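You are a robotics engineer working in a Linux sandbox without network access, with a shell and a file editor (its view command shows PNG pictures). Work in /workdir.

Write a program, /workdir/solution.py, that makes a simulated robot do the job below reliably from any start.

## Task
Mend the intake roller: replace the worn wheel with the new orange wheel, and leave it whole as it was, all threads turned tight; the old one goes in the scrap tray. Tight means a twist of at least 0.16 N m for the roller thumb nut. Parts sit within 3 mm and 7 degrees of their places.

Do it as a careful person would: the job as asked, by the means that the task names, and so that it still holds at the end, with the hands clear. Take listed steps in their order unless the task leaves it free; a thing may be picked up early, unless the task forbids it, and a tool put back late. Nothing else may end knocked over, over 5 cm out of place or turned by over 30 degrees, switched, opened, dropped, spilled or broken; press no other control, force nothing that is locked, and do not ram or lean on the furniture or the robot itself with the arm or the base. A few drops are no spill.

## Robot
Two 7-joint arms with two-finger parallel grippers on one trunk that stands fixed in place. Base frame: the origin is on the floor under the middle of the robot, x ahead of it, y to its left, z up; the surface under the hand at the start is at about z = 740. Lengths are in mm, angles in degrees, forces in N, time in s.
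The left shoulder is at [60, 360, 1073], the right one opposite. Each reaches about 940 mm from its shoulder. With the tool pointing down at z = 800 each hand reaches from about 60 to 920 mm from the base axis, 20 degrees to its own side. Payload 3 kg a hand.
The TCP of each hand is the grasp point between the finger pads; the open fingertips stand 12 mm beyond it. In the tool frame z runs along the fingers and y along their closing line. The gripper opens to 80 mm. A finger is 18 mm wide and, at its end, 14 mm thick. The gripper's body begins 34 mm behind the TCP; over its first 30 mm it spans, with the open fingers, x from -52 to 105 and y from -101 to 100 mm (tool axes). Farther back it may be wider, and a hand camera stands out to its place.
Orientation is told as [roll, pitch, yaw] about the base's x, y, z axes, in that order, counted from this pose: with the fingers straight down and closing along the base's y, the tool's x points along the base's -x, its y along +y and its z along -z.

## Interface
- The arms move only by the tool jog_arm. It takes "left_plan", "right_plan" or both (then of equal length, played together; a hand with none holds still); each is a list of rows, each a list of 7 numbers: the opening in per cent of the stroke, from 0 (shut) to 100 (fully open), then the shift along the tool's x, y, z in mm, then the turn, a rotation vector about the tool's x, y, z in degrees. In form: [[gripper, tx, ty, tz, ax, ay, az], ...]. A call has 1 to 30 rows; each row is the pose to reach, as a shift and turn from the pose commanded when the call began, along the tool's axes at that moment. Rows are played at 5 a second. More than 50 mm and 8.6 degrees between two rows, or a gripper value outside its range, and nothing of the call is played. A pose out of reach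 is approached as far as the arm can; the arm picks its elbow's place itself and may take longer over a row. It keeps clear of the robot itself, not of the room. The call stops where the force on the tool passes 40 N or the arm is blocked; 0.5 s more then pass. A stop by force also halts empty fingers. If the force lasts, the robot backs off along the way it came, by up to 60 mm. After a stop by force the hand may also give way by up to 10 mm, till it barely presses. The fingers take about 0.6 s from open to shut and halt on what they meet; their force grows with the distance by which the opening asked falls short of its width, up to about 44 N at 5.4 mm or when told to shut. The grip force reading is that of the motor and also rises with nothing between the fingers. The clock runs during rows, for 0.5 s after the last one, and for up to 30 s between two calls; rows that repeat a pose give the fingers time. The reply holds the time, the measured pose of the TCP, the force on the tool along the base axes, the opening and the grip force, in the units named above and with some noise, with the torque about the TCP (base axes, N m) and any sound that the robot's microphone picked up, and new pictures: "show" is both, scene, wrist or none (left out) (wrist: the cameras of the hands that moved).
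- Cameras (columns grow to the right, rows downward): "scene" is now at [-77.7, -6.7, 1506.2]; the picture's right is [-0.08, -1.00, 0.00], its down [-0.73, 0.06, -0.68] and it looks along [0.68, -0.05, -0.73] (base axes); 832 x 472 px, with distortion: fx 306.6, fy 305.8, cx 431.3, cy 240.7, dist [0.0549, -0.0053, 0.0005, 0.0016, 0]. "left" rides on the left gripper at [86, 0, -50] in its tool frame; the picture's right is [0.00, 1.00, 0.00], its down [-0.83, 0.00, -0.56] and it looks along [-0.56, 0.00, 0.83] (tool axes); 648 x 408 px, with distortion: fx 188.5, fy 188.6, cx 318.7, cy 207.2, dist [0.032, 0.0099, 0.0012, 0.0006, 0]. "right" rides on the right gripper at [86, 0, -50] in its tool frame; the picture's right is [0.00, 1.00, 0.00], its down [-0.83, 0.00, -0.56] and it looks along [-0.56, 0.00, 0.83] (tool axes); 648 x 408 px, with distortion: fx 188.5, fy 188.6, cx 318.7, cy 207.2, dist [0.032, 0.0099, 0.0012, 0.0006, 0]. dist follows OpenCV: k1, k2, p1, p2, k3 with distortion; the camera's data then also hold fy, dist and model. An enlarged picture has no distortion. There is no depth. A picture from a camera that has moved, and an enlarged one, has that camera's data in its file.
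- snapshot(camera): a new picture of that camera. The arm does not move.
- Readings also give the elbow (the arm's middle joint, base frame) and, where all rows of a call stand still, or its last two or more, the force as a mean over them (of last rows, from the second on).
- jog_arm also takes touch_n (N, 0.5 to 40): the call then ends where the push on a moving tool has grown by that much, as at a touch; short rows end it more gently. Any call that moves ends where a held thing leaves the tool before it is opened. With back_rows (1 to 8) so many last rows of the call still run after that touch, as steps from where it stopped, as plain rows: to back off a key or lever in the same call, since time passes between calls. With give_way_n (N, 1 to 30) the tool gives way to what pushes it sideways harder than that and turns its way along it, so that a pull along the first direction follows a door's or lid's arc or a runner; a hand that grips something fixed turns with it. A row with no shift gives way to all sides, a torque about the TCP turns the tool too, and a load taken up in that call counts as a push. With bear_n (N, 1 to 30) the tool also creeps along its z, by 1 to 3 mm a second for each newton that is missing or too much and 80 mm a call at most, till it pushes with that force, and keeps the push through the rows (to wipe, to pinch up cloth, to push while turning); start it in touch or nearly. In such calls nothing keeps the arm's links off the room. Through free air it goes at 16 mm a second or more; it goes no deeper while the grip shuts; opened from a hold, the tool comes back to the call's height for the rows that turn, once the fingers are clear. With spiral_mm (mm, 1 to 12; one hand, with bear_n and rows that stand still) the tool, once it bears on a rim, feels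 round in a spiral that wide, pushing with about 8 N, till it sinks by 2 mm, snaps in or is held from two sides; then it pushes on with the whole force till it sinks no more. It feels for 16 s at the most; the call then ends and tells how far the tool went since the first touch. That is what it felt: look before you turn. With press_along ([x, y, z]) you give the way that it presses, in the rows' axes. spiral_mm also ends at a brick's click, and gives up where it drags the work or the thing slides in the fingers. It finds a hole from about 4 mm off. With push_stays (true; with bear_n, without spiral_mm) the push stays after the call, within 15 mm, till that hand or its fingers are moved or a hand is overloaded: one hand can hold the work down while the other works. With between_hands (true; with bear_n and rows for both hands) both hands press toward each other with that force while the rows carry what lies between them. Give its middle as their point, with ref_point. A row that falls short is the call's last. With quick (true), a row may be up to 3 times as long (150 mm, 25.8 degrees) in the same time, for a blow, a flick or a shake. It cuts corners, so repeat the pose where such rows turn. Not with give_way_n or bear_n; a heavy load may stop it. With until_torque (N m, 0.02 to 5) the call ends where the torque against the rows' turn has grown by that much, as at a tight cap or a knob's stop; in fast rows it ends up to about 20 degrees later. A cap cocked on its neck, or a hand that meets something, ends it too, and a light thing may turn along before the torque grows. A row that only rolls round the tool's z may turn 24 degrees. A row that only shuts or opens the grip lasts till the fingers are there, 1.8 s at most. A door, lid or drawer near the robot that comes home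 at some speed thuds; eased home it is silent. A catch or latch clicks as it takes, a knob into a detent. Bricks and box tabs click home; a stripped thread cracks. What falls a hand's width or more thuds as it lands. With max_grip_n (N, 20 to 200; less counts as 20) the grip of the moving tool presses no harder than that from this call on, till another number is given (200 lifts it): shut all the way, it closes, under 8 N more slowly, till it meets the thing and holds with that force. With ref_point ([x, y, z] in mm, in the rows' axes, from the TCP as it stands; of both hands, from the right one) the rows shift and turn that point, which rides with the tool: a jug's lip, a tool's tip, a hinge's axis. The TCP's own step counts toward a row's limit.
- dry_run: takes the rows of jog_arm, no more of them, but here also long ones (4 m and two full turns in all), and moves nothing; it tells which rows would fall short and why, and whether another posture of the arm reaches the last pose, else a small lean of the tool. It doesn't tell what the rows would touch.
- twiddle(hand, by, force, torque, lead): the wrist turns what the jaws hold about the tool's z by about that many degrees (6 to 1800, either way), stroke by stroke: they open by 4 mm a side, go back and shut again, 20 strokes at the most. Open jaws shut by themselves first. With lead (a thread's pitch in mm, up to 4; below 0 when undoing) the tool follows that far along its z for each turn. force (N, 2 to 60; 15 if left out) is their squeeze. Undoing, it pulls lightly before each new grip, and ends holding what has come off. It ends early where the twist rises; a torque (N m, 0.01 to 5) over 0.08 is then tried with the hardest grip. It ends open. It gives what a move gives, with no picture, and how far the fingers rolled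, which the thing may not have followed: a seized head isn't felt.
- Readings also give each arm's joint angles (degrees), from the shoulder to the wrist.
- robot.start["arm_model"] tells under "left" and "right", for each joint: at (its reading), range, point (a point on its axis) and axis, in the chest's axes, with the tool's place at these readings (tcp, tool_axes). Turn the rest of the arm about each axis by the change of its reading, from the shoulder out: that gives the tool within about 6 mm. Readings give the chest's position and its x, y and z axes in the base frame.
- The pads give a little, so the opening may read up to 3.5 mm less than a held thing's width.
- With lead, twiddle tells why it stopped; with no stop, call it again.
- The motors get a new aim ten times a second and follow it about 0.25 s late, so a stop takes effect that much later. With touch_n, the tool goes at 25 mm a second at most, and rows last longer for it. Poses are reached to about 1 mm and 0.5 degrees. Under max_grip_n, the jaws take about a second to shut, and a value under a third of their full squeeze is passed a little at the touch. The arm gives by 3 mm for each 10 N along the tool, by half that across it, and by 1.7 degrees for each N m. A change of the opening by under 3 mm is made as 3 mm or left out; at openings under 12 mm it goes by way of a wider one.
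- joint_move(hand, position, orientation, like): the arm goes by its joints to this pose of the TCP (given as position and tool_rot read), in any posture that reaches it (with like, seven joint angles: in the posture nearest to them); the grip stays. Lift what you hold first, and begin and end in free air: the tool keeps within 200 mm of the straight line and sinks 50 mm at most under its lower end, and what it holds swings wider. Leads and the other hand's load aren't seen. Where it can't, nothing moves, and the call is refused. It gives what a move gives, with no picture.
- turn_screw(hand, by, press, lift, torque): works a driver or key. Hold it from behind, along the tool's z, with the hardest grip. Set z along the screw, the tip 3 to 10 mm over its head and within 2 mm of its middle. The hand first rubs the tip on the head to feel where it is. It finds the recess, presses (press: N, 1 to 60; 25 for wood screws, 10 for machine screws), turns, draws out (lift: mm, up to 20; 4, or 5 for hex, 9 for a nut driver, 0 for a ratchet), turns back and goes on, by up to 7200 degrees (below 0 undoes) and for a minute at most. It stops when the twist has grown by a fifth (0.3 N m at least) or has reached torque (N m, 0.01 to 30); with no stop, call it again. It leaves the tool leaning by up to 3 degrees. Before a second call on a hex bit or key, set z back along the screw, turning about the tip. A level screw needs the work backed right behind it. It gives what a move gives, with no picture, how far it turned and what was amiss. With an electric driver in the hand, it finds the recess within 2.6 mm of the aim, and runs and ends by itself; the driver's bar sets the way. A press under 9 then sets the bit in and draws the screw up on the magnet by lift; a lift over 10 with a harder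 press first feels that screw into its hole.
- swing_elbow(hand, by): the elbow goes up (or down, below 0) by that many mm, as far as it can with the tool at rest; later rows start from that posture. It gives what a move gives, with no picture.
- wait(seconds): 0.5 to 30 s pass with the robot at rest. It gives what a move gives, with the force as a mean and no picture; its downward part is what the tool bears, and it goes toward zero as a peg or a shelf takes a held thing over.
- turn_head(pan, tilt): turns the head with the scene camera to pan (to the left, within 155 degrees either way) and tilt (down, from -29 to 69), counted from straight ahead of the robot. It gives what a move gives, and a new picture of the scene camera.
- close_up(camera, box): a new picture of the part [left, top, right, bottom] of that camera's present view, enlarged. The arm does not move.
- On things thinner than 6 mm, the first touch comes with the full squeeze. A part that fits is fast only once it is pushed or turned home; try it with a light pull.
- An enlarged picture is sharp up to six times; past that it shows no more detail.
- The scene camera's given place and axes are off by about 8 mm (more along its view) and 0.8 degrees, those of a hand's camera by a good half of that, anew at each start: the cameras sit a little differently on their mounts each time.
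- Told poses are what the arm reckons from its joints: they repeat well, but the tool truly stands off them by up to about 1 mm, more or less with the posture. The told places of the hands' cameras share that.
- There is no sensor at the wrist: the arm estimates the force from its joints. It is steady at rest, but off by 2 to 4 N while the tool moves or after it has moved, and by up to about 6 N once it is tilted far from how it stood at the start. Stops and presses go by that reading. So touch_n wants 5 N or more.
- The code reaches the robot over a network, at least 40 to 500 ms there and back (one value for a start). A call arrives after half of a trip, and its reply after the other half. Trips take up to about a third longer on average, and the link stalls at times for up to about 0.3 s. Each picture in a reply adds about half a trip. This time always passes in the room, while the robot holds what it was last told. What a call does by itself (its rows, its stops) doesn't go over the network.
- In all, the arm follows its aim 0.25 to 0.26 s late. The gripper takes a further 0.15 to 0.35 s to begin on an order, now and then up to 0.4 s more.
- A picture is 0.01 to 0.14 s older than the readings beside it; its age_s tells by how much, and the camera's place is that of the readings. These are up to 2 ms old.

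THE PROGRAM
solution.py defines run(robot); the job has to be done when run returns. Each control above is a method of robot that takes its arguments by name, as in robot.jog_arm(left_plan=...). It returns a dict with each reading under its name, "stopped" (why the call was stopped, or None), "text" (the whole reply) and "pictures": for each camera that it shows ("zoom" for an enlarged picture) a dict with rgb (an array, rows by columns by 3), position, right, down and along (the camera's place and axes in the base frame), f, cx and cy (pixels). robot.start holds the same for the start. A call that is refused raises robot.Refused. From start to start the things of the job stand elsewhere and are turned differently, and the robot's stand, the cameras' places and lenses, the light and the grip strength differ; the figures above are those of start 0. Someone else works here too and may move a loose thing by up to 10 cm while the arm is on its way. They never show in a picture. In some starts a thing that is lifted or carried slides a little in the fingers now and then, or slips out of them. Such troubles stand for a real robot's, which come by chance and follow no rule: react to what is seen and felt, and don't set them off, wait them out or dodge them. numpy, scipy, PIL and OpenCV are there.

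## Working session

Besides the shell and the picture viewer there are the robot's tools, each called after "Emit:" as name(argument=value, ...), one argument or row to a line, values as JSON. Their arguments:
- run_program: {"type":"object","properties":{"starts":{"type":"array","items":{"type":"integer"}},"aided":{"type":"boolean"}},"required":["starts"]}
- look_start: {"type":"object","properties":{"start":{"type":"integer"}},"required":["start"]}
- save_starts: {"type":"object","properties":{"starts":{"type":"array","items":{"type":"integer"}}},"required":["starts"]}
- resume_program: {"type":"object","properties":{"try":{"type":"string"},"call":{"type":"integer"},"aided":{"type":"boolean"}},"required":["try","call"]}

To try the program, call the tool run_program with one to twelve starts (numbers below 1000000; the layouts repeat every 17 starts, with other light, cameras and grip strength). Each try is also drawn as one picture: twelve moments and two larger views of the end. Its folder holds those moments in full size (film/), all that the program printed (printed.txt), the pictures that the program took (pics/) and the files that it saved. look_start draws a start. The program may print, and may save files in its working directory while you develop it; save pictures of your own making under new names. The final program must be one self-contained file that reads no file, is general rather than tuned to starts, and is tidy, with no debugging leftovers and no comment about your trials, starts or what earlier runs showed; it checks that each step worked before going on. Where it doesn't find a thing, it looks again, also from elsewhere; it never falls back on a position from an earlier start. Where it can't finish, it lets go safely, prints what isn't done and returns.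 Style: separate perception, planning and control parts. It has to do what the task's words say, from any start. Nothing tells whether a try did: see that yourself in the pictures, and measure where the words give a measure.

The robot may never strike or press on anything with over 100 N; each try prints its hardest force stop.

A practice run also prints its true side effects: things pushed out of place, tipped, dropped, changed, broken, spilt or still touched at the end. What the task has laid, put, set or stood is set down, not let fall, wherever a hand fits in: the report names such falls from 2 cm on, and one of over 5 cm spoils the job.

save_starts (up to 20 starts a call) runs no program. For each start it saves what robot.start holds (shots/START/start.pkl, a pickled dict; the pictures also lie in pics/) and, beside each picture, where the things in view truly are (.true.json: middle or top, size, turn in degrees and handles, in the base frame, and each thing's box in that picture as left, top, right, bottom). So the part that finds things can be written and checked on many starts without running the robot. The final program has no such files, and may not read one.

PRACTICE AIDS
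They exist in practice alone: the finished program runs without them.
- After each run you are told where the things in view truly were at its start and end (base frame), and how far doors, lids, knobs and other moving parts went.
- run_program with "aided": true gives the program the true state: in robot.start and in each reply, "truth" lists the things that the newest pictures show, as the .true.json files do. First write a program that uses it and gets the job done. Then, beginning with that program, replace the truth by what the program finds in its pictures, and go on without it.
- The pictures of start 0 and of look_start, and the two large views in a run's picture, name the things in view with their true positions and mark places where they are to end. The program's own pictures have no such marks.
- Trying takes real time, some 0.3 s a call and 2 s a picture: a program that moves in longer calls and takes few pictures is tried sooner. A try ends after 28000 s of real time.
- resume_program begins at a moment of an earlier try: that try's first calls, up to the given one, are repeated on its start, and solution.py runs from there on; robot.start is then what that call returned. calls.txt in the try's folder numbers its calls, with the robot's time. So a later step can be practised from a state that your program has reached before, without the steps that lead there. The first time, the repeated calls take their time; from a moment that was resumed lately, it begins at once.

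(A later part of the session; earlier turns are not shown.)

```bash
cd /workdir && cat src/p3a* src/p3b* src/p3c*
```

```text
# ---------------------------------------------------------------- perception: pictures and colours

@dataclass
class View:
    """A picture with its camera. `axes` holds the picture's right, down and along as columns."""
    rgb: np.ndarray
    position: np.ndarray
    axes: np.ndarray
    focus: np.ndarray
    centre: np.ndarray
    distortion: np.ndarray
    wood: np.ndarray = None     # how this camera renders the bench; colours are told against it

    @classmethod
    def of(cls, picture):
        axes = np.column_stack([picture[key] for key in ("right", "down", "along")])
        return cls(np.asarray(picture["rgb"], np.float32), np.array(picture["position"], float),
                   Rotation.from_matrix(axes).as_matrix(), np.array([picture["f"], picture.get("fy", picture["f"])]),
                   np.array([picture["cx"], picture["cy"]]), np.array(picture.get("dist", np.zeros(5)), float))

    def remounted(self, tool, mount):
        """The view with the camera's seat corrected by a shift (mm) and a turn (degrees) in tool axes."""
        turn = Rotation.from_rotvec(tool @ mount[3:], degrees=True).as_matrix()
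        return replace(self, position=self.position + tool @ mount[:3], axes=turn @ self.axes)

    def project(self, points):
        seen = (points - self.position) @ self.axes
        ahead = seen[..., 2] > 0.3 * np.linalg.norm(seen, axis=-1)
        x, y = np.moveaxis(seen[..., :2] / np.where(ahead, seen[..., 2], 1.0)[..., None], -1, 0)
        k1, k2, p1, p2, k3 = self.distortion
        r2 = x * x + y * y
        gain = 1 + r2 * (k1 + r2 * (k2 + r2 * k3))
        bent = np.stack([x * gain + 2 * p1 * x * y + p2 * (r2 + 2 * x * x),
                         y * gain + 2 * p2 * x * y + p1 * (r2 + 2 * y * y)], -1)
        return np.where(ahead[..., None], bent * self.focus + self.centre, -1e4)

    def shows(self, points):
        pixel = self.project(points)
        return ((pixel >= 0) & (pixel <= np.array(self.rgb.shape[1::-1]) - 1)).all(-1)

    def sample(self, image, points):
        """The values of `image` where a two-dimensional array of points appears; zero outside the picture."""
        return pick(image, self.project(points))

    def pixel_size(self, point):
        return float((point - self.position) @ self.axes[:, 2] / self.focus[0])

    def colours(self):
        return log_colour(self.rgb) - self.wood

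    def box_around(self, point, radius):
        """A box of the picture's own shape that holds a ball of this radius."""
        size = np.array(self.rgb.shape[1::-1], float)
        half = size * min(0.5, radius / self.pixel_size(point) / size[1])
        middle = np.clip(self.project(point), half, size - half)
        return [int(round(v)) for v in (*(middle - half), *(middle + half))]


def pick(image, pixels, interpolation=cv2.INTER_LINEAR):
    return cv2.remap(np.asarray(image, np.float32), pixels.astype(np.float32), None, interpolation)


def level_grid(centre, reach, cell):
    """Points of a level square about `centre`, indexed [x, y]."""
    line = np.arange(-round(reach / cell), round(reach / cell) + 1) * cell
    x, y = np.meshgrid(line, line, indexing="ij")
    return centre + np.stack([x, y, np.zeros_like(x)], -1)


def log_colour(rgb, blur=0.7):
    """Redness, blueness and brightness as logarithms: light and colour cast only shift them."""
    r, g, b = np.moveaxis(np.log(cv2.GaussianBlur(rgb, (0, 0), blur) + 4.0), -1, 0)
    return np.stack([r - g, b - g, (r + g) / 2], -1)


def wood_colour(view):
    """The commonest warm colour of a wide view, which is the bench's."""
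    colour = log_colour(view.rgb).reshape(-1, 3)
    colour = colour[(colour[:, 0] - colour[:, 1] > 0.5) & (colour[:, 0] > 0.0) & (colour[:, 2] > 3.8)]
    mode = np.median(colour, axis=0)
    for reach in (0.2, 0.1, 0.07):
        mode = np.median(colour[np.linalg.norm(colour[:, :2] - mode[:2], axis=1) < reach], axis=0)
    return mode


def likeness(colours, colour, shade=(-3.0, 3.0)):
    """From 0 to 1: how well each pixel matches a colour within a range of brightness."""
    spread = 0.13 + 0.2 * np.linalg.norm(np.subtract(colour, GREY))
    off_shade = colours[..., 2] - np.clip(colours[..., 2], *shade)
    return np.exp(-0.5 * (np.square(colours[..., :2] - colour).sum(-1) / spread ** 2 + np.square(off_shade / 0.25)))


# ---------------------------------------------------------------- perception: fitting outlines

LEVEL = (5.0, 5.0, 3.0, 0.01, 0.01, 5.0)    # how far a fit may plausibly shift and turn
LOOSE = (5.0, 5.0, 3.0, 3.0, 3.0, 5.0)
ANY_HEIGHT = (5.0, 5.0, 8.0, 0.01, 0.01, 0.01)


@dataclass(frozen=True)
class Fit:
    look: Look
    frame: Frame
    share: float    # of the outline that lies on edges of the right colour


class OutlineFitter:
    """Lays the outline of a thing on the edges of a picture."""

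    def __init__(self, view, kind):
        self.view = view
        self.image = cv2.GaussianBlur(view.rgb, (0, 0), 1.0)
        self.grain = float(np.median(np.linalg.norm(np.gradient(self.image, axis=1), axis=-1)))
        self.face = likeness(view.colours(), kind.colour, kind.shade).astype(np.float32)

    def fit(self, look, guess, reach, freedom=LEVEL, depths=(0.0,)):
        frame = self.sweep(look, guess, reach, depths)
        turns = (0.0, 60.0) if look.period == 120 else (0.0,)
        fits = [self.refine(look, frame.carrying(Frame.upright(np.zeros(3), turn)), freedom) for turn in turns]
        return max(fits, key=lambda fit: fit.share)

    def normals(self, frame, outline):
        """Where the outline appears, and the way from there onto the face."""
        pixels = self.view.project(frame.place(outline[:, 0]))
        along = unit(self.view.project(frame.place(outline[:, 0] + 0.1 * outline[:, 1])) - pixels)
        return pixels, along[:, ::-1] * [1, -1]

    def sweep(self, look, guess, reach, depths):
        """Tries level shifts within `reach`, shifts along the line of sight and turns."""
        view, period = self.view, max(look.period, 1)
        scale = view.pixel_size(guess.origin)
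        smooth = np.log(cv2.GaussianBlur(view.rgb, (0, 0), max(0.8, 0.4 / scale)) + 12.0)
        gx, gy = (cv2.Sobel(smooth, cv2.CV_32F, *order, scale=0.125 / scale) for order in ((1, 0), (0, 1)))
        tensor = np.stack([(gx * gx).sum(-1), (gx * gy).sum(-1), (gy * gy).sum(-1)], -1)
        shifts = level_grid(np.zeros(3), reach, 0.8).reshape(-1, 3)
        sight = unit(guess.origin - view.position)
        best = (-np.inf, guess)
        for depth in depths:
            for turn in wrap(np.arange(0, period, 4.0), period):
                frame = Frame(guess.origin + depth * sight, guess.axes).carrying(Frame.upright(np.zeros(3), turn))
                outline = look.outline(frame, view.position)
                outline = outline[::1 + len(outline) // 110]
                normals = self.normals(frame, outline)[1]
                pixels = view.project(frame.place(outline[:, 0]) + shifts[:, None])
                xx, xy, yy = np.moveaxis(pick(tensor, pixels), -1, 0)
                across = np.maximum(xx * normals[:, 0] ** 2 + 2 * xy * normals.prod(1) + yy * normals[:, 1] ** 2, 0)
                edge = np.tanh((np.sqrt(across) - 2 * np.sqrt(np.maximum(xx + yy - across, 0))).clip(0) / 0.4)
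                score = (edge * pick(self.face, pixels + normals * max(1.5, 0.8 / scale, look.inset / scale))).mean(1)
                if score.max() > best[0]:
                    best = (score.max(), Frame(frame.origin + shifts[score.argmax()], frame.axes))
        return best[1]

    def nearest_edges(self, pixels, normals, reach, inset):
        """How far along each normal the likeliest edge of the face lies, in pixels, and whether there is one."""
        steps = np.arange(-np.ceil(2 * reach) - 2, np.ceil(2 * reach) + 3) / 2
        lines = pixels[:, None] + steps[:, None] * normals[:, None]
        profile = pick(self.image, lines, cv2.INTER_CUBIC)
        level = profile.mean((1, 2))[:, None] + 15.0
        slope = np.linalg.norm(profile[:, 2:] - profile[:, :-2], axis=-1) / level
        peaks = slope[:, 1:-1] >= np.maximum(np.maximum(slope[:, :-2], slope[:, 2:]), np.maximum(0.04, 4.0 * self.grain / level))
        face = pick(self.face, lines[:, 2:-2] + inset * normals[:, None])
        merit = peaks * (face > 0.25) * face * np.sqrt(slope[:, 1:-1]) * np.exp(-(steps[2:-2] / reach) ** 2)
        index = merit.argmax(1)
        before, peak, after = (slope[np.arange(len(index)), index + k] for k in range(3))
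        fraction = np.clip((before - after) / (2 * (before - 2 * peak + after) - 1e-9), -0.5, 0.5)
        return steps[2:-2][index] + fraction / 2, merit.any(1)

    def refine(self, look, guess, freedom):
        view, outline, stiffness = self.view, look.outline(guess, self.view.position), 1 / np.square(freedom)
        scale, change = view.pixel_size(guess.origin), np.zeros(6)
        for reach in (1.6, 1.2, 0.9, 0.7, 0.6, 0.6, 0.6):
            pixels, normals = self.normals(guess.moved(change), outline)
            gaps, found = self.nearest_edges(pixels, normals, max(2.0, reach / scale), max(3.0, look.inset / scale))
            nudged = [view.project(guess.moved(change + 0.01 * step).place(outline[:, 0])) for step in np.eye(6)]
            slopes = np.stack([((moved - pixels) * normals).sum(1) / 0.01 for moved in nudged], 1)
            step, spread = np.zeros(6), max(0.6, reach / scale / 3)
            for _ in range(4):
                weights = found / (1 + ((gaps - slopes @ step) / spread) ** 2)
                step = np.linalg.solve(slopes.T @ (slopes * weights[:, None]) + np.diag(stiffness),
                                       slopes.T @ (weights * gaps) - stiffness * change)
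            change += step
        on_edge = found & (np.abs(gaps - slopes @ step) < max(1.0, 0.4 / scale))
        return Fit(look, guess.moved(change), float(on_edge.mean()))


def solve_mount(sightings):
    """The camera's seat on the hand, from views of one fixed point.

    A sighting is the view with the told seat, the tool's axes and where the point appeared in that view.
    Returns the seat's correction, the point and each sighting's misfit.
    """
    def misfits(unknown):
        rows = []
        for view, tool, seen in sightings:
            true = view.remounted(tool, unknown[:6])
            error = (unknown[6:] - true.position) @ true.axes @ view.axes.T - (seen - view.position)
            distance = np.linalg.norm(seen - view.position)
            sight = (seen - view.position) / distance
            rows.append([*(error - (error @ sight) * sight), (error @ sight) * (70.0 / distance) ** 2])
        return np.array(rows)

    prior = 0.3 / np.array([5.0, 5.0, 5.0, 0.4, 0.4, 0.4])
    start = np.concatenate([np.zeros(6), np.mean([seen for _, _, seen in sightings], 0)])
    unknown = optimize.least_squares(lambda x: np.concatenate([misfits(x).ravel(), prior * x[:6]]), start).x
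    return unknown[:6], unknown[6:], np.linalg.norm(misfits(unknown), axis=1)


# ---------------------------------------------------------------- perception: finding things

def peaks_of(score, grid, least, apart):
    """The grid points where the score peaks above `least`, best first."""
    tops = (score == ndimage.maximum_filter(score, apart)) & (score > least)
    return list(grid[tops][np.argsort(-score[tops])])


def spot_roller(view, bench_height):
    """Places on the bench where the roller's colours line up one above the other."""
    colours = view.colours()
    grid = level_grid(np.array([650.0, 0.0, bench_height]), 600.0, 5.0)
    bands = ((BLUE, (-2.0, 0.4), 6, 38), (GREEN_WHEEL.colour, GREEN_WHEEL.shade, 88, 20),
             (GREEN_WHEEL.colour, GREEN_WHEEL.shade, 163, 20), (NUT.colour, NUT.shade, 212, 6))
    score = np.ones(grid.shape[:2])
    for colour, shade, height, half_width in bands:
        match = ndimage.maximum_filter(likeness(colours, colour, shade), 2)
        score *= np.mean([view.sample(match, grid + [0, side * half_width, height]) for side in (-1, 1)], 0)
    return peaks_of(score ** (1 / len(bands)), grid, 0.35, 15)


def hidden_by_hand(view, tool, opening, points):
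    """Which points the camera's own hand hides."""
    fingers, body, _ = hand_balls(opening)
    rays = points - view.position
    rays /= np.linalg.norm(rays, axis=-1, keepdims=True)
    hidden = rays @ (tool.axes @ [0.23, 0.0, 0.97]) < 0.0
    for ball in np.concatenate([fingers, body[body[:, 2] > -50]]):
        to_ball = tool.place(ball[:3]) - view.position
        hidden |= rays @ to_ball > np.sqrt(to_ball @ to_ball - (ball[3] + 7.0) ** 2)
    return hidden


def spot_kind(view, kind, grid, visible):
    """Places of a level grid where a patch of the kind's colour and size stands out."""
    cell = grid[1, 0, 0] - grid[0, 0, 0]
    match = view.sample(likeness(view.colours(), kind.colour, kind.shade), grid) * visible
    reach = np.linalg.norm(level_grid(np.zeros(3), 1.4 * kind.radius + 14, cell), axis=-1)
    inside, around = reach <= kind.radius, (reach > 1.4 * kind.radius + 4) & (reach <= 1.4 * kind.radius + 14)
    kernel = (inside / inside.sum() - around / around.sum()).astype(np.float32)
    score = cv2.filter2D(match, -1, kernel, borderType=cv2.BORDER_CONSTANT)
    return peaks_of(score, grid, 0.18, int(2 * kind.radius / cell))


def bare_wood(view, grid):
    """Which points of a grid on the bench show plain wood."""
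    colours = cv2.GaussianBlur(view.colours(), (0, 0), 0.8)
    steps = np.hypot(*np.gradient(colours[..., 2]))
    plain = (np.abs(colours[..., 0]) < 0.1) & (np.abs(colours[..., 1] - 0.01) < 0.19) & (steps < 0.075) & (colours[..., 2] > -1.2)
    return view.sample(plain, grid) > 0.5


def slid_to_height(view, fit, z):
    """The fit's frame, slid along the line of sight till its underside is at a known height."""
    seen = fit.frame.place(fit.look.outline(fit.frame, view.position)[:, 0].mean(0))
    ray = seen - view.position
    return Frame.upright(fit.frame.origin + ray * (z - fit.frame.origin[2]) / ray[2], fit.frame.yaw)


def slid_to_axis(view, fit, foot):
    """The fit's origin, slid along a slanting line of sight till it is nearest to an upright axis."""
    ray = fit.frame.place(fit.look.height * UP) - view.position
    return fit.frame.origin + ray * ((foot - fit.frame.origin)[:2] @ ray[:2]) / (ray[:2] @ ray[:2])


def sifted_hold(hold, seen, height, eye):
    """How far a held part has shifted and tipped, and its new frame. Small changes that a picture tells poorly are left out."""
    top = hold.place(height * UP)
    shift, sight = seen.place(height * UP) - top, unit(top - eye)
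    if abs(shift @ sight) < 5.0:
        shift -= (shift @ sight) * sight
    change = seen.seen_from(hold)
    axes = seen.axes if change.lean >= 5.0 else hold.carrying(Frame.upright(np.zeros(3), change.yaw)).axes
    return float(np.linalg.norm(shift)), change.lean, Frame(top + shift - height * axes[:, 2], axes)
```

```bash
cd /workdir && cat src/p4*
```

```text
# ---------------------------------------------------------------- planning: the record of the bench

CRUISE = 255.0      # height of the TCP over the bench at which a held part clears the shaft


@dataclass(eq=False)
class Thing:
    kind: Kind
    seat: float = 0.0       # the height of its underside over the bench when it is home on the shaft
    level: float = 0.0      # the same height as it is now, while it is on the shaft
    yaw: float = 0.0        # how it was turned there
    frame: Frame = None     # its last known place off the shaft
    look: Look = None       # which way up it rests
    fell: bool = False      # then `look` is in doubt till it is examined

    def __post_init__(self):
        self.level, self.look = self.seat, self.kind.upright

    @property
    def lies(self):
        return self.look is self.kind.lying

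    def bore_frame(self):
        """The frame of the part itself, with z along its bore even if it lies."""
        if not self.lies:
            return self.frame
        return Frame(self.frame.place(np.array([-self.kind.height, 0.0, self.look.height]) / 2), self.frame.axes[:, [1, 2, 0]])


class Bench:
    """What stands where, as far as it has been seen. `foot` is on the bench's top under the shaft."""
    CELL, REACH = 5.0, 600.0

    def __init__(self, stack):
        self.stack, self.loose = list(stack), []
        self.centre_on(np.array([650.0, 0.0, BENCH_HEIGHT]))

    def centre_on(self, foot):
        self.foot, self.grid = foot, level_grid(foot, self.REACH, self.CELL)
        self.bare, self.once_bare, self.overlooked, self.tall, self.table = np.zeros((5, *self.grid.shape[:2]), bool)

    def add_view(self, bare):
        """Whatever hides the wood up to the end of sight may be tall, except on the robot's side of the bench."""
        self.bare |= bare
        self.once_bare |= bare
        labels, _ = ndimage.label(ndimage.binary_opening(self.bare))
        wood = labels == np.bincount(labels[labels > 0], minlength=1).argmax()
        offset = self.grid - self.foot
        distance = np.linalg.norm(offset, axis=-1)
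        sector = (np.degrees(np.arctan2(offset[..., 1], offset[..., 0])) % 360 // 3).astype(int)
        sight = np.array(ndimage.maximum(distance * wood, sector, np.arange(120)))
        self.table = self.grid[..., 0] > np.percentile(self.grid[wood][:, 0], 0.5)
        self.tall = self.table & (distance > np.maximum(sight[sector], 120.0))

    def refresh(self, bare, visible):
        self.bare[visible] = bare[visible]
        self.once_bare |= self.bare

    def block(self, place):
        self.bare &= level_distance(self.grid, place) > 20.0

    def overlook(self, place):
        """Takes the clutter round a place to be flat. Returns whether that is new."""
        known = self.look_up(self.overlooked, place)
        self.overlooked |= level_distance(self.grid, place) < 130.0
        return not known

    def note(self, thing, frame, look):
        """Records where a thing rests on the bench."""
        self.forget(thing)
        thing.frame, thing.look = frame, look
        self.loose.append(thing)

    def forget(self, thing):
        """The thing is no longer where it was."""
        if thing in self.stack:
            self.stack.remove(thing)
        if thing in self.loose:
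            self.loose.remove(thing)
            self.bare |= self.footprint(thing)

    def mount(self, part, level):
        self.forget(part)
        part.level, part.look, part.fell = level, part.kind.upright, False
        self.stack.append(part)

    def footprint(self, thing):
        """The cells where a thing may hide the wood."""
        return self.distance_to(thing, self.grid) < 0.8 * thing.look.height + 8.0

    def distance_to(self, thing, points):
        """Level distance from the edge of a loose thing; below zero inside the tray."""
        if thing.kind is TRAY:
            beyond = np.abs((points - thing.frame.origin) @ thing.frame.axes)[..., :2] - TRAY.radius
            return np.linalg.norm(beyond.clip(0), axis=-1) + beyond.max(-1).clip(None, 0)
        return (level_distance(points, thing.frame.origin) - thing.look.radius).clip(0)

    def in_tray(self, place):
        return any(thing.kind is TRAY and self.distance_to(thing, place) < -8.0 for thing in self.loose)

    def support(self, kind, place):
        """The height of what a thing rests on at a place."""
        return self.foot[2] + TRAY_FLOOR * (kind is not TRAY and self.in_tray(place))

    def behind_roller(self, eye, points):
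        """Which points the roller hides from a camera."""
        hidden = np.zeros(points.shape[:-1], bool)
        for radius, height in ((58.0, 30.0), (28.0, 90.0), (28.0, 125.0), (28.0, 165.0), (18.0, 210.0)):
            share = (eye[2] - self.foot[2] - height) / (eye[2] - points[..., 2:])
            hidden |= level_distance(eye + share * (points - eye), self.foot) < radius
        return hidden

    def may_be(self, thing, place):
        """Whether a thing could rest at a place, going by what else is known."""
        twins = [other for other in self.loose if other is not thing and other.kind is thing.kind]
        return (self.look_up(self.table & ~ndimage.binary_erosion(self.tall, iterations=4), place)
                and all(self.distance_to(twin, place) > 8.0 for twin in twins))

    def was_bare(self, place):
        return self.look_up(ndimage.binary_dilation(ndimage.binary_opening(self.once_bare), iterations=2), place)

    def clutter(self):
        known = ndimage.binary_closing(self.bare) | (level_distance(self.grid, self.foot) < 90.0)
        for thing in self.loose:
            known |= self.footprint(thing)
        return self.table & ~known

    def distance_map(self, cells):
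        if not cells.any():
            return np.full(cells.shape, np.inf)
        return np.maximum(ndimage.distance_transform_edt(~cells) - 0.5, 0) * self.CELL

    def look_up(self, chart, points):
        index = np.rint((points - self.grid[0, 0])[..., :2] / self.CELL).astype(int).clip(0, len(chart) - 1)
        return chart[index[..., 0], index[..., 1]]

    def obstacles(self, ignore=None):
        """A function that gives the gap between balls and the surroundings, with or without the roller."""
        charts = [(self.distance_map(self.tall), 275.0), (self.distance_map(self.clutter() & ~self.overlooked), 48.0)]
        roller = [(55.0, 8.0), (32.0, 32.0), (25.4, 92.5), (10.5, 117.2), (7.3, HEX_TOP), (4.0, STUD_TOP)]
        roller += [(part.kind.radius, part.level + part.kind.height) for part in self.stack]

        def gaps(centres, radii, with_roller):
            height = centres[..., 2] - self.foot[2]
            prisms = [(self.look_up(chart, centres), top) for chart, top in charts]
            prisms += [((np.abs(self.distance_to(thing, centres) + 1.5) - 1.5).clip(0), thing.look.height)
                       for thing in self.loose if thing is not ignore]
            from_axis = np.where(with_roller[:, None], level_distance(centres, self.foot), np.inf)
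            prisms += [((from_axis - radius).clip(0), top) for radius, top in roller]
            nearest = np.min([np.hypot(level, (height - top).clip(0)) for level, top in prisms], 0)
            return (nearest - radii).min(-1)
        return gaps

    def room(self, part, places):
        """How much bare bench a part would have round it at these places."""
        room = np.minimum(self.look_up(self.distance_map(self.clutter() | ~self.table), places),
                          level_distance(places, self.foot) - 55.0)
        for other in self.loose:
            if other is not part:
                room = np.minimum(room, self.distance_to(other, places))
        return room - part.kind.radius

    def parking_places(self, part, count=45):
        """Bare places for a part, near the roller and the robot, that leave room to get at the other things."""
        places = self.grid[::4, ::4].reshape(-1, 3)
        radius, from_roller = part.kind.radius, level_distance(places, self.foot)
        from_edge = self.look_up(self.distance_map(~self.table), places)
        from_clutter = self.look_up(self.distance_map(self.clutter() | ~self.table), places) - radius
        cost = from_roller + 0.3 * (places[:, 0] - self.foot[0]) + 3 * (60.0 - from_clutter).clip(0) + (150.0 - from_edge).clip(0)
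        for other in self.loose:
            cost += 3 * ((70.0 if other.kind is ORANGE_WHEEL else 45.0) + radius - self.distance_to(other, places)).clip(0)
        if part.frame is not None:
            cost += 100.0 * (level_distance(places, part.frame.origin) < 40.0)
        usable = np.flatnonzero((self.room(part, places) > 22.0) & (from_roller > 115.0) & (from_roller < 380.0))
        best = usable[np.argsort(cost[usable])[:count]]
        return places[best], cost[best]

    def cruising(self, pose):
        """The pose lifted to where it clears the roller."""
        return at_height(pose, np.maximum(pose[..., 2], self.foot[2] + CRUISE))

    def route(self, start, goal):
        """Up, across and down; without the rise where the two poses are close."""
        start, goal = np.broadcast_arrays(start, goal)
        close = ((level_distance(start, goal) < 30.0) & (np.abs(start - goal)[..., 3:].max(-1) < 16.0))[..., None]
        over_goal = np.where(close, at_height(goal, np.maximum(start, goal)[..., 2]), self.cruising(goal))
        return [np.where(close, start, self.cruising(start)), over_goal, goal]


# ---------------------------------------------------------------- planning: grips and ways

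FINGERTIP = 12.0    # how far it stands beyond the TCP
TIP_CLEARANCE = 1.7
HOVER = 45.0        # the last look at a part is taken from this far over the grip


def grip_pose(foot, heading, tilt):
    """Holds a part that stands at `foot` with the lowest corner of the pads; the fingertips just clear the bench."""
    heading, tilt = np.asarray(heading, float), np.asarray(tilt, float)
    lean = np.radians(np.abs(tilt))
    height = FINGERTIP * np.cos(lean) + 9.0 * np.sin(lean) + TIP_CLEARANCE
    corner = np.sign(tilt) * np.interp(np.abs(tilt), [0, 15, 45], [0.0, -3.0, 1.0])
    return pose_at(foot + height[..., None] * UP - corner[..., None] * direction(heading), heading, tilt)


def hover_pose(grip):
    """Over the grip and set back, so that the camera looks down more steeply."""
    return shifted(grip, HOVER * UP - 12.0 * direction(grip[..., 3]))


def resting_pose(kind, hold, place, heading, tilt):
    """Where the hand is when the part that it holds touches down at a place."""
    poses = pose_at(np.zeros(3), heading, tilt)
    axes = tool_axes(poses)
    middle, upright = axes @ hold.place(UP * kind.height / 2), np.abs(axes[..., 2, :] @ hold.axes[:, 2]).clip(0, 1)
    below = kind.radius * np.sqrt(1 - upright ** 2) + kind.height / 2 * upright
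    return shifted(poses, place + below[..., None] * UP - middle)


def resting_tilt(hold):
    """How the hand best leans to leave the held part standing; lying, if it can't come near enough to that."""
    across, _, along = hold.axes[:, 2]
    standing, lying = wrap(np.degrees(np.arctan2(across, -along)) + np.array([0.0, 90.0]) - 12.0, 180.0) + 12.0
    return float(np.clip(standing if -52.0 < standing < 77.0 else lying, -20.0, 45.0))


def backed_off(pose, by):
    return shifted(pose, -by * tool_axes(pose)[..., 2])


def approach_opening(kind):
    return 2 * kind.radius + 20.0


class Linkage:
    """An arm's kinematics, for many postures at once."""
    LEVER = 200.0       # mm that weigh as much as a radian
    STRAIGHT_ELBOW = 29.0
    # Balls: the share of the way from the wrist to the elbow, the offset along the wrist's axis, the radius.
    FOREARM = np.array([(0.0, 0, 62), (0.25, 0, 56), (0.5, 0, 56), (0.0, 75, 55), (0.2, 85, 40), (0.4, 85, 40)])

    def __init__(self, model, chest_position, chest_axes):
        chest = Frame(np.array(chest_position, float), np.array(chest_axes, float).T)
        self.rest, self.limits = np.array(model["at"], float), np.array(model["range"], float)
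        self.limits[3, 0] = max(self.limits[3, 0], self.STRAIGHT_ELBOW)
        self.points, self.ways = chest.place(np.array(model["point"])), np.array(model["axis"]) @ chest.axes.T
        self.tool = chest.carrying(Frame(np.array(model["tcp"], float), np.array(model["tool_axes"], float).T))
        self.shoulder, self.side = self.points[0], np.sign(self.points[0, 1])

    def forward(self, joints):
        """The TCP, the tool's axes, the middles of the forearm's balls and the Jacobian."""
        turn, shift = np.tile(np.eye(3), (len(joints), 1, 1)), np.zeros((len(joints), 3))
        points, ways = [], []
        for point, way, angle in zip(self.points, self.ways, (joints - self.rest).T):
            points.append(turn @ point + shift)
            ways.append(turn @ way)
            turn = turn @ Rotation.from_rotvec(angle[:, None] * way, degrees=True).as_matrix()
            shift = points[-1] - turn @ point
        forearm = [points[4] + share * (points[3] - points[4]) - self.side * offset * ways[5] for share, offset, _ in self.FOREARM]
        points, ways, tcp = np.stack(points, 1), np.stack(ways, 1), turn @ self.tool.origin + shift
        jacobian = np.concatenate([np.cross(ways, tcp[:, None] - points), self.LEVER * ways], -1).transpose(0, 2, 1)
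        return tcp, turn @ self.tool.axes, np.stack(forearm, 1), jacobian

    def follow(self, joints, poses):
        """Steps to nearby poses with the least joint motion, as the arm does. Also tells by how much it fell short."""
        goal = tool_axes(poses)
        for _ in range(3):
            tcp, axes, forearm, jacobian = self.forward(joints)
            turn = Rotation.from_matrix(goal @ axes.transpose(0, 2, 1)).as_rotvec()
            error = np.concatenate([poses[:, :3] - tcp, self.LEVER * turn], 1)
            square = jacobian @ jacobian.transpose(0, 2, 1)
            step = np.degrees(jacobian.transpose(0, 2, 1) @ np.linalg.solve(square + 25 * np.eye(6), error[..., None]))
            joints = joints + step[..., 0].clip(-15, 15)
        return joints, forearm, np.linalg.norm(error, axis=1)

    def margin(self, joints):
        return np.minimum(joints - self.limits[:, 0], self.limits[:, 1] - joints).min(1)

    def agility(self, joints):
        return np.linalg.svd(self.forward(joints)[3], compute_uv=False)[:, -1]


class Planner:
    """Chooses an arm's poses by rehearsing many ways of doing a thing. A plan is None where there is no way."""

    def __init__(self, arm, bench):
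        self.arm, self.bench = arm, bench

    def headings(self, step, reach=330.0):
        return self.arm.pose[3] + step * np.arange(-(reach // step), reach // step + 1)

    def windings(self, heading, period=360.0, reach=360.0):
        """The headings within reach of the present one that equal a given one, up to whole periods."""
        return self.headings(period, reach) + wrap(heading - self.arm.pose[3], period)

    def rehearse(self, stops, opening, ignore=None):
        """A cost for each way of visiting the stops in turn; infinite where the arm can't or would touch something."""
        count, linkage, floor = len(stops[0]), self.arm.linkage, self.bench.foot[2]
        gaps = self.bench.obstacles(ignore)
        fingers, *others = hand_balls(opening, linkage.side)
        balls = np.concatenate([fingers, *others])
        radii = np.concatenate([balls[:, 3], linkage.FOREARM[:, 2]])
        joints, here = np.tile(self.arm.joints, (count, 1)), np.tile(self.arm.pose, (count, 1))
        alive, travel = np.arange(count), np.zeros(count)
        gap, margin, agility = np.full((3, count), np.inf)
        least_margin = min(5.0, linkage.margin(joints[:1])[0] - 1.0)
        for stop in stops:
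            for corner in self.bench.route(here, stop):
                for poses in steps_between(here, corner, 45.0, 12.0) if np.any(here != corner) else []:
                    poses = poses[alive]
                    moved, forearm, short = linkage.follow(joints[alive], poses)
                    centres = np.concatenate([poses[:, None, :3] + balls[:, :3] @ tool_axes(poses).transpose(0, 2, 1), forearm], 1)
                    off_shaft = level_distance(poses, self.bench.foot) > 6.0
                    over_bench = (centres[..., 2] - radii)[:, len(fingers):].min(1) - floor + 12.0
                    leaving = (level_distance(poses, self.arm.pose) < 1.0) & (poses[:, 2] > self.arm.pose[2])
                    gap[alive] = np.min([gap[alive], gaps(centres, radii, off_shaft) + 30.0 * leaving, over_bench], 0)
                    margin[alive] = np.minimum(margin[alive], np.where(short < 3.0, linkage.margin(moved), -np.inf))
                    travel[alive] += np.abs(moved - joints[alive]).max(1)
                    joints[alive] = moved
                    alive = alive[(gap[alive] > 2.0) & (margin[alive] > least_margin)]
                    if not len(alive):
                        return np.full(count, np.inf)
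                here = corner
            agility = np.minimum(agility, linkage.agility(joints))
        cost = np.full(count, np.inf)
        cost[alive] = (8 * (20.0 - gap).clip(0) + 3 * (25.0 - margin).clip(0) + 3 * (60.0 - agility).clip(0) + 0.15 * travel)[alive]
        return cost

    def choose(self, stops, opening, ignore=None, bias=0.0):
        """The first stop of the best of the ways."""
        way = self.choose_way(stops, opening, ignore, bias)
        return way and way[0]

    def choose_way(self, stops, opening, ignore=None, bias=0.0):
        stops = np.broadcast_arrays(*stops)
        bias = np.broadcast_to(bias, stops[0].shape[:-1]).ravel()
        if not len(bias):
            return None
        stops = [stop.reshape(-1, 6) for stop in stops]
        cost = self.rehearse(stops, opening, ignore) + bias
        return [stop[cost.argmin()] for stop in stops] if np.isfinite(cost.min()) else None

    def viewpoint(self, point, heading=None, tilt=45.0, height=CRUISE):
        """A pose over a point, as near to the wished heading as the arm allows."""
        headings = self.headings(10.0)
        poses = pose_at(at_height(point, self.bench.foot[2] + height), headings, tilt)
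        return self.choose([poses], self.arm.STROKE, bias=0.0 if heading is None else 4.0 * np.abs(wrap(headings - heading)))

    def lookout(self, point, heading=None):
        """A leaning pose that looks at a point of the bench from above or, if that is out of reach, from nearer by."""
        toward = unit(at_height(self.arm.linkage.shoulder - point, 0.0))
        poses = (self.viewpoint(point + back * toward, heading) for back in (0.0, 90.0, 180.0))
        return next((pose for pose in poses if pose is not None), None)

    def standing_by(self):
        return self.viewpoint(self.arm.linkage.shoulder + [270.0, 120.0 * self.arm.linkage.side, 0.0], None, 0.0, 460.0)

    def on_shaft(self, kind, level, heading):
        return grip_pose(self.bench.foot + level * UP, heading, kind.tilt)

    def at_shaft(self, part):
        """The grip on the top part of the stack."""
        return self.choose([self.on_shaft(part.kind, part.level, self.headings(10.0))], approach_opening(part.kind))

    def for_strokes(self, level, turn):
        """A grip on the nut from which the wrist has room for a stroke; positive turns undo it."""
        grips = self.on_shaft(NUT, level, self.headings(6.0, 360.0))
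        return self.choose([grips, shifted(grips, turn=turn)], approach_opening(NUT))

    def sixths(self, part):
        """Turns that keep a bore in line with the shaft, and a cost for those that leave a wheel's windows elsewhere."""
        sixths = np.arange(-3, 4)
        return 60.0 * sixths, 60.0 * (sixths % 2) * (part.look.period == 120)

    def fitting(self, part):
        """A grip on the bench from which the arm can bring the part's bore in line with the shaft."""
        if part.kind is NUT:
            return self.taking(part, (0.0,))
        headings, (turns, bias) = self.headings(10.0, 250.0)[:, None], self.sixths(part)
        seated = self.on_shaft(part.kind, part.seat, headings + wrap(part.yaw - part.frame.yaw, 120.0) + turns)
        return self.choose([grip_pose(part.frame.origin, headings, part.kind.tilt), seated], approach_opening(part.kind), part, bias)

    def seating(self, part, hold):
        """The grip at which the held part would be home on the shaft."""
        turns, bias = self.sixths(part)
        turn = wrap(part.yaw - Frame.of_tool(self.arm.pose).carrying(hold).yaw, 120.0)
        return self.choose([self.on_shaft(part.kind, part.seat, self.arm.pose[3] + turn + turns)], approach_opening(part.kind), bias=bias)

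    def taking(self, part, tilts):
        """Any grip on a part on the bench, with one of the earlier tilts if it can be. A lying part is taken along its bore."""
        headings = self.windings(part.frame.yaw, 180.0) if part.lies else self.headings(10.0, 270.0)
        foot = part.frame.origin + part.lies * max(0.0, part.look.height / 2 - 15.0) * UP
        grips = grip_pose(foot, headings[:, None], np.array(tilts))
        return self.choose([grips], approach_opening(part.kind), part, (60.0 if part.lies else 10.0) * np.arange(len(tilts)))

    def parking(self, part, hold):
        """Where to set down the held part."""
        (places, cost), tilt = self.bench.parking_places(part), resting_tilt(hold)
        headings = self.headings(20.0, 100.0) if tilt > 10 else self.headings(45.0, 270.0)
        poses = resting_pose(part.kind, hold, places[:, None], headings, tilt)
        return self.choose([poses], approach_opening(part.kind), bias=0.5 * cost[:, None])

    def scrapping(self, hold, tray):
        """Where a held wheel meets the tray's floor. A more upright hand clears the rim; the wheel then slants a little."""
        offsets = np.concatenate([np.zeros((1, 3)), 14.0 * direction(np.arange(4) * 90.0)])
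        places, tilts = tray.frame.place(offsets + TRAY_FLOOR * UP), np.array([28.0, 18.0, 8.0])
        poses = resting_pose(WORN_WHEEL, hold, places[:, None, None], self.headings(10.0, 200.0)[:, None], tilts)
        bias = 3.0 * (28.0 - tilts) + 3.0 * np.linalg.norm(offsets, axis=1)[:, None, None]
        return self.choose([poses], 2 * WORN_WHEEL.radius + 8.0, bias=bias)

    def dragging(self, part):
        """Poses through which a corner of the shut fingers, pressed on a part, slides it to where it can be taken."""
        start, shares = part.frame.origin, np.linspace(0.0, 1.0, 5)
        slides = np.concatenate([length * direction(np.arange(12) * 30.0) for length in (50.0, 95.0)])
        room = self.bench.room(part, start + shares[:, None, None] * slides)
        slides = slides[room.min(0) >= min(4.0, room[0, 0] - 1.0)]
        presses = pose_at(np.zeros(3), self.headings(15.0, 270.0)[:, None, None], np.array([10.0, 25.0, 40.0])[:, None],
                          np.array([-25.0, -12.0, 12.0, 25.0])).reshape(-1, 6)
        corners = np.array([(-9.0, y, FINGERTIP) for y in (-14.0, 14.0)]) @ tool_axes(presses).transpose(0, 2, 1)
        presses = shifted(presses, start + part.look.height * UP - corners[np.arange(len(presses)), corners[..., 2].argmin(1)])
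        cost = self.rehearse([presses], 0.0, part)
        presses = presses[np.argsort(cost)[:min(12, np.isfinite(cost).sum())]]
        if not len(presses) or not len(slides):
            return None
        grips = grip_pose(start + slides[:, None, None], self.headings(20.0, 200.0)[:, None], np.array([0.0, 25.0, 45.0]))
        ease = self.rehearse([grips.reshape(-1, 6)], approach_opening(part.kind), part).reshape(len(slides), -1).min(1)
        bias = ease.clip(0, 500.0) + 0.5 * level_distance(start + slides, self.arm.linkage.shoulder)
        return self.choose_way([shifted(presses[:, None], share * slides) for share in shares], 0.0, part, bias)

    def offering(self, bank):
        """A level hand in front of the robot whose fingers point at the other arm."""
        places = np.array([(x, 0.0, self.bench.foot[2] + 400.0) for x in (350.0, 420.0, 490.0)])
        return self.choose([pose_at(places[:, None], self.windings(-90.0 * self.arm.linkage.side), 90.0, bank)], self.arm.STROKE)

    def receiving(self, kind, offer):
        """The grip, from the far side and across the other hand's, on a part that is offered in an upright grip."""
        place = backed_off(offer, kind.height - 2 * (FINGERTIP + TIP_CLEARANCE))[:3]
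        grips = pose_at(place, self.windings(offer[3] + 180.0), 90.0, offer[5])
        return self.choose([grips], approach_opening(kind))
```

```bash
cd /workdir && cat src/p5*
```

```text
# ---------------------------------------------------------------- control

class Arm:
    """One arm. `pose` and `opening` are what was last commanded."""
    STROKE = 80.0

    def __init__(self, robot, name, bench):
        start = robot.start
        self.robot, self.name, self.bench, self.reading = robot, name, bench, start
        self.linkage = Linkage(start["arm_model"][name], start["chest position"], start["chest axes"])
        self.pose = pose_at(np.zeros(3), 180.0, 0.0)
        self.pose, self.opening, self.held_width = self.measured(), self.STROKE, None

    @property
    def joints(self):
        return np.array(self.reading[f"{self.name}_joint angles"], float)

    @property
    def width(self):
        return self.reading[f"{self.name}_opening"]

    @property
    def holds(self):
        return self.held_width is not None

    def measured(self):
        turn = Rotation.from_euler("xyz", self.reading[f"{self.name}_tool_rot"], degrees=True).as_matrix()
        return pose_from(np.array(self.reading[f"{self.name}_position"], float), turn @ np.diag([-1.0, 1.0, -1.0]), self.pose[3])

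    def play(self, poses, **options):
        """One call through the poses. Returns why it was stopped, if it was."""
        axes, goals = tool_axes(self.pose), np.array(poses)
        turns = Rotation.from_matrix(axes.T @ tool_axes(goals)).as_rotvec(degrees=True)
        for before, turn in zip(turns, turns[1:]):
            if np.linalg.norm(turn - before) > 180:
                turn -= 360 * turn / (np.linalg.norm(turn) + 1e-9)
        share = np.full((len(goals), 1), 100 * min(self.opening / self.STROKE, 1.0))
        rows = np.hstack([share, (goals[:, :3] - self.pose[:3]) @ axes, turns])
        self.reading = self.robot.jog_arm(**{f"{self.name}_plan": rows.tolist()}, **options)
        stopped = self.reading["stopped"]
        self.pose = goals[-1]
        if stopped or "bear_n" in options:
            self.pose = self.measured()
        if self.holds and ("left the tool" in (stopped or "") or self.width < self.held_width - 6.0):
            self.held_width = None
            raise Trouble("the part slipped out of the hand")
        return stopped

    def move(self, *goals, step=40.0, settle=False):
        """Through free air. With `settle`, the last pose is met as closely as the readings tell."""
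        poses = [self.pose]
        for goal in goals:
            if np.abs(goal - poses[-1]).max() > 1e-6:
                poses += steps_between(poses[-1], goal, step) + [goal]
        poses = poses[1:len(poses) - (not settle)] or [self.pose]
        for first in range(0, len(poses), 30):
            stopped = self.play(poses[first:first + 30])
            if stopped or np.linalg.norm(self.measured()[:3] - self.pose[:3]) > 6.0:
                self.pose = self.measured()
                raise Trouble(f"the {self.name} arm did not get through: {stopped or 'out of reach'}")
        for _ in range(2 * settle):
            if np.abs(self.measured() - goals[-1]).max() < 0.35:
                break
            self.pose = self.measured()
            self.play([goals[-1]] * 2)

    def travel(self, goal, opening=None, settle=False):
        """Follows the route to a planned pose. An empty hand may change its opening on the way."""
        if goal is None:
            raise Trouble(f"the {self.name} arm has no clear way")
        if opening is not None and not self.holds:
            self.opening = opening
        self.move(*self.bench.route(self.pose, goal), settle=settle)

    def rise(self):
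        """Straight up to the cruising height; slowly while a held part runs along the shaft."""
        on_shaft = self.holds and level_distance(self.pose, self.bench.foot) < 15.0
        if self.bench.cruising(self.pose)[2] > self.pose[2] + 1.0:
            self.move(self.bench.cruising(self.pose), step=9.0 if on_shaft else 25.0)

    def unwind(self):
        """Returns by the joints to the posture of the start."""
        start = self.robot.start
        self.reading = self.robot.joint_move(hand=self.name, position=start[f"{self.name}_position"],
                                             orientation=start[f"{self.name}_tool_rot"], like=start[f"{self.name}_joint angles"])
        self.pose = self.measured()

    def feel_to(self, goal, force=6.0):
        """Goes slowly toward the goal. Returns whether it met something."""
        return bool(self.play(steps_between(self.pose, goal, 5.0), touch_n=force))

    def roll(self, turn, rise=0.0, step=24.0, **options):
        """Turns the upright hand about its own axis; positive is anticlockwise from above."""
        start = self.pose
        stopped = self.play(steps_between(start, shifted(start, rise * UP, turn), 5.0, step - 1e-3 * (step < 24)), **options)
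        self.pose[3] = start[3] + turn / 2 + wrap(self.pose[3] - start[3] - turn / 2)
        return stopped

    def search_down(self, width):
        """Bears on a rim and feels round for the hole."""
        self.play([self.pose] * 3, bear_n=8, spiral_mm=width, press_along=(-tool_axes(self.pose)[2]).tolist())

    def open(self, opening):
        self.held_width = None
        if abs(opening - self.opening) > 0.5:
            self.opening = min(opening, self.STROKE)
            self.play([self.pose])

    def grip(self, width, force):
        """Shuts the fingers. Returns whether they hold something of that width."""
        self.opening = 0.0
        self.play([self.pose], max_grip_n=force)
        if self.width > width + 2.5:
            self.play([self.pose] * 3)
        if -4.5 < self.width - width < 2.5:
            self.held_width = self.width
        return self.holds


class HandCamera:
    """Takes an arm's pictures and corrects them for how the camera really sits."""

    def __init__(self, robot, arm):
        self.robot, self.arm = robot, arm
        self.first = View.of(robot.start["pictures"][arm.name])
        self.seat = Frame(self.first.position, self.first.axes).seen_from(Frame.of_tool(arm.measured()))
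        self.mount, self.wood = np.zeros(6), wood_colour(self.first)

    def corrected(self, view):
        """The view as it truly was taken, and the tool's frame at that moment."""
        tool = Frame(view.position, view.axes).carrying(Frame.upright(np.zeros(3)).seen_from(self.seat))
        return replace(view.remounted(tool.axes, self.mount), wood=self.wood), tool

    def wide(self):
        return View.of(self.robot.snapshot(camera=self.arm.name)["pictures"][self.arm.name])

    def close_up(self, point, radius):
        place = Frame.of_tool(self.arm.measured()).carrying(self.seat)
        box = self.corrected(replace(self.first, position=place.origin, axes=place.axes))[0].box_around(point, radius)
        return View.of(self.robot.close_up(camera=self.arm.name, box=box)["pictures"]["zoom"])
```

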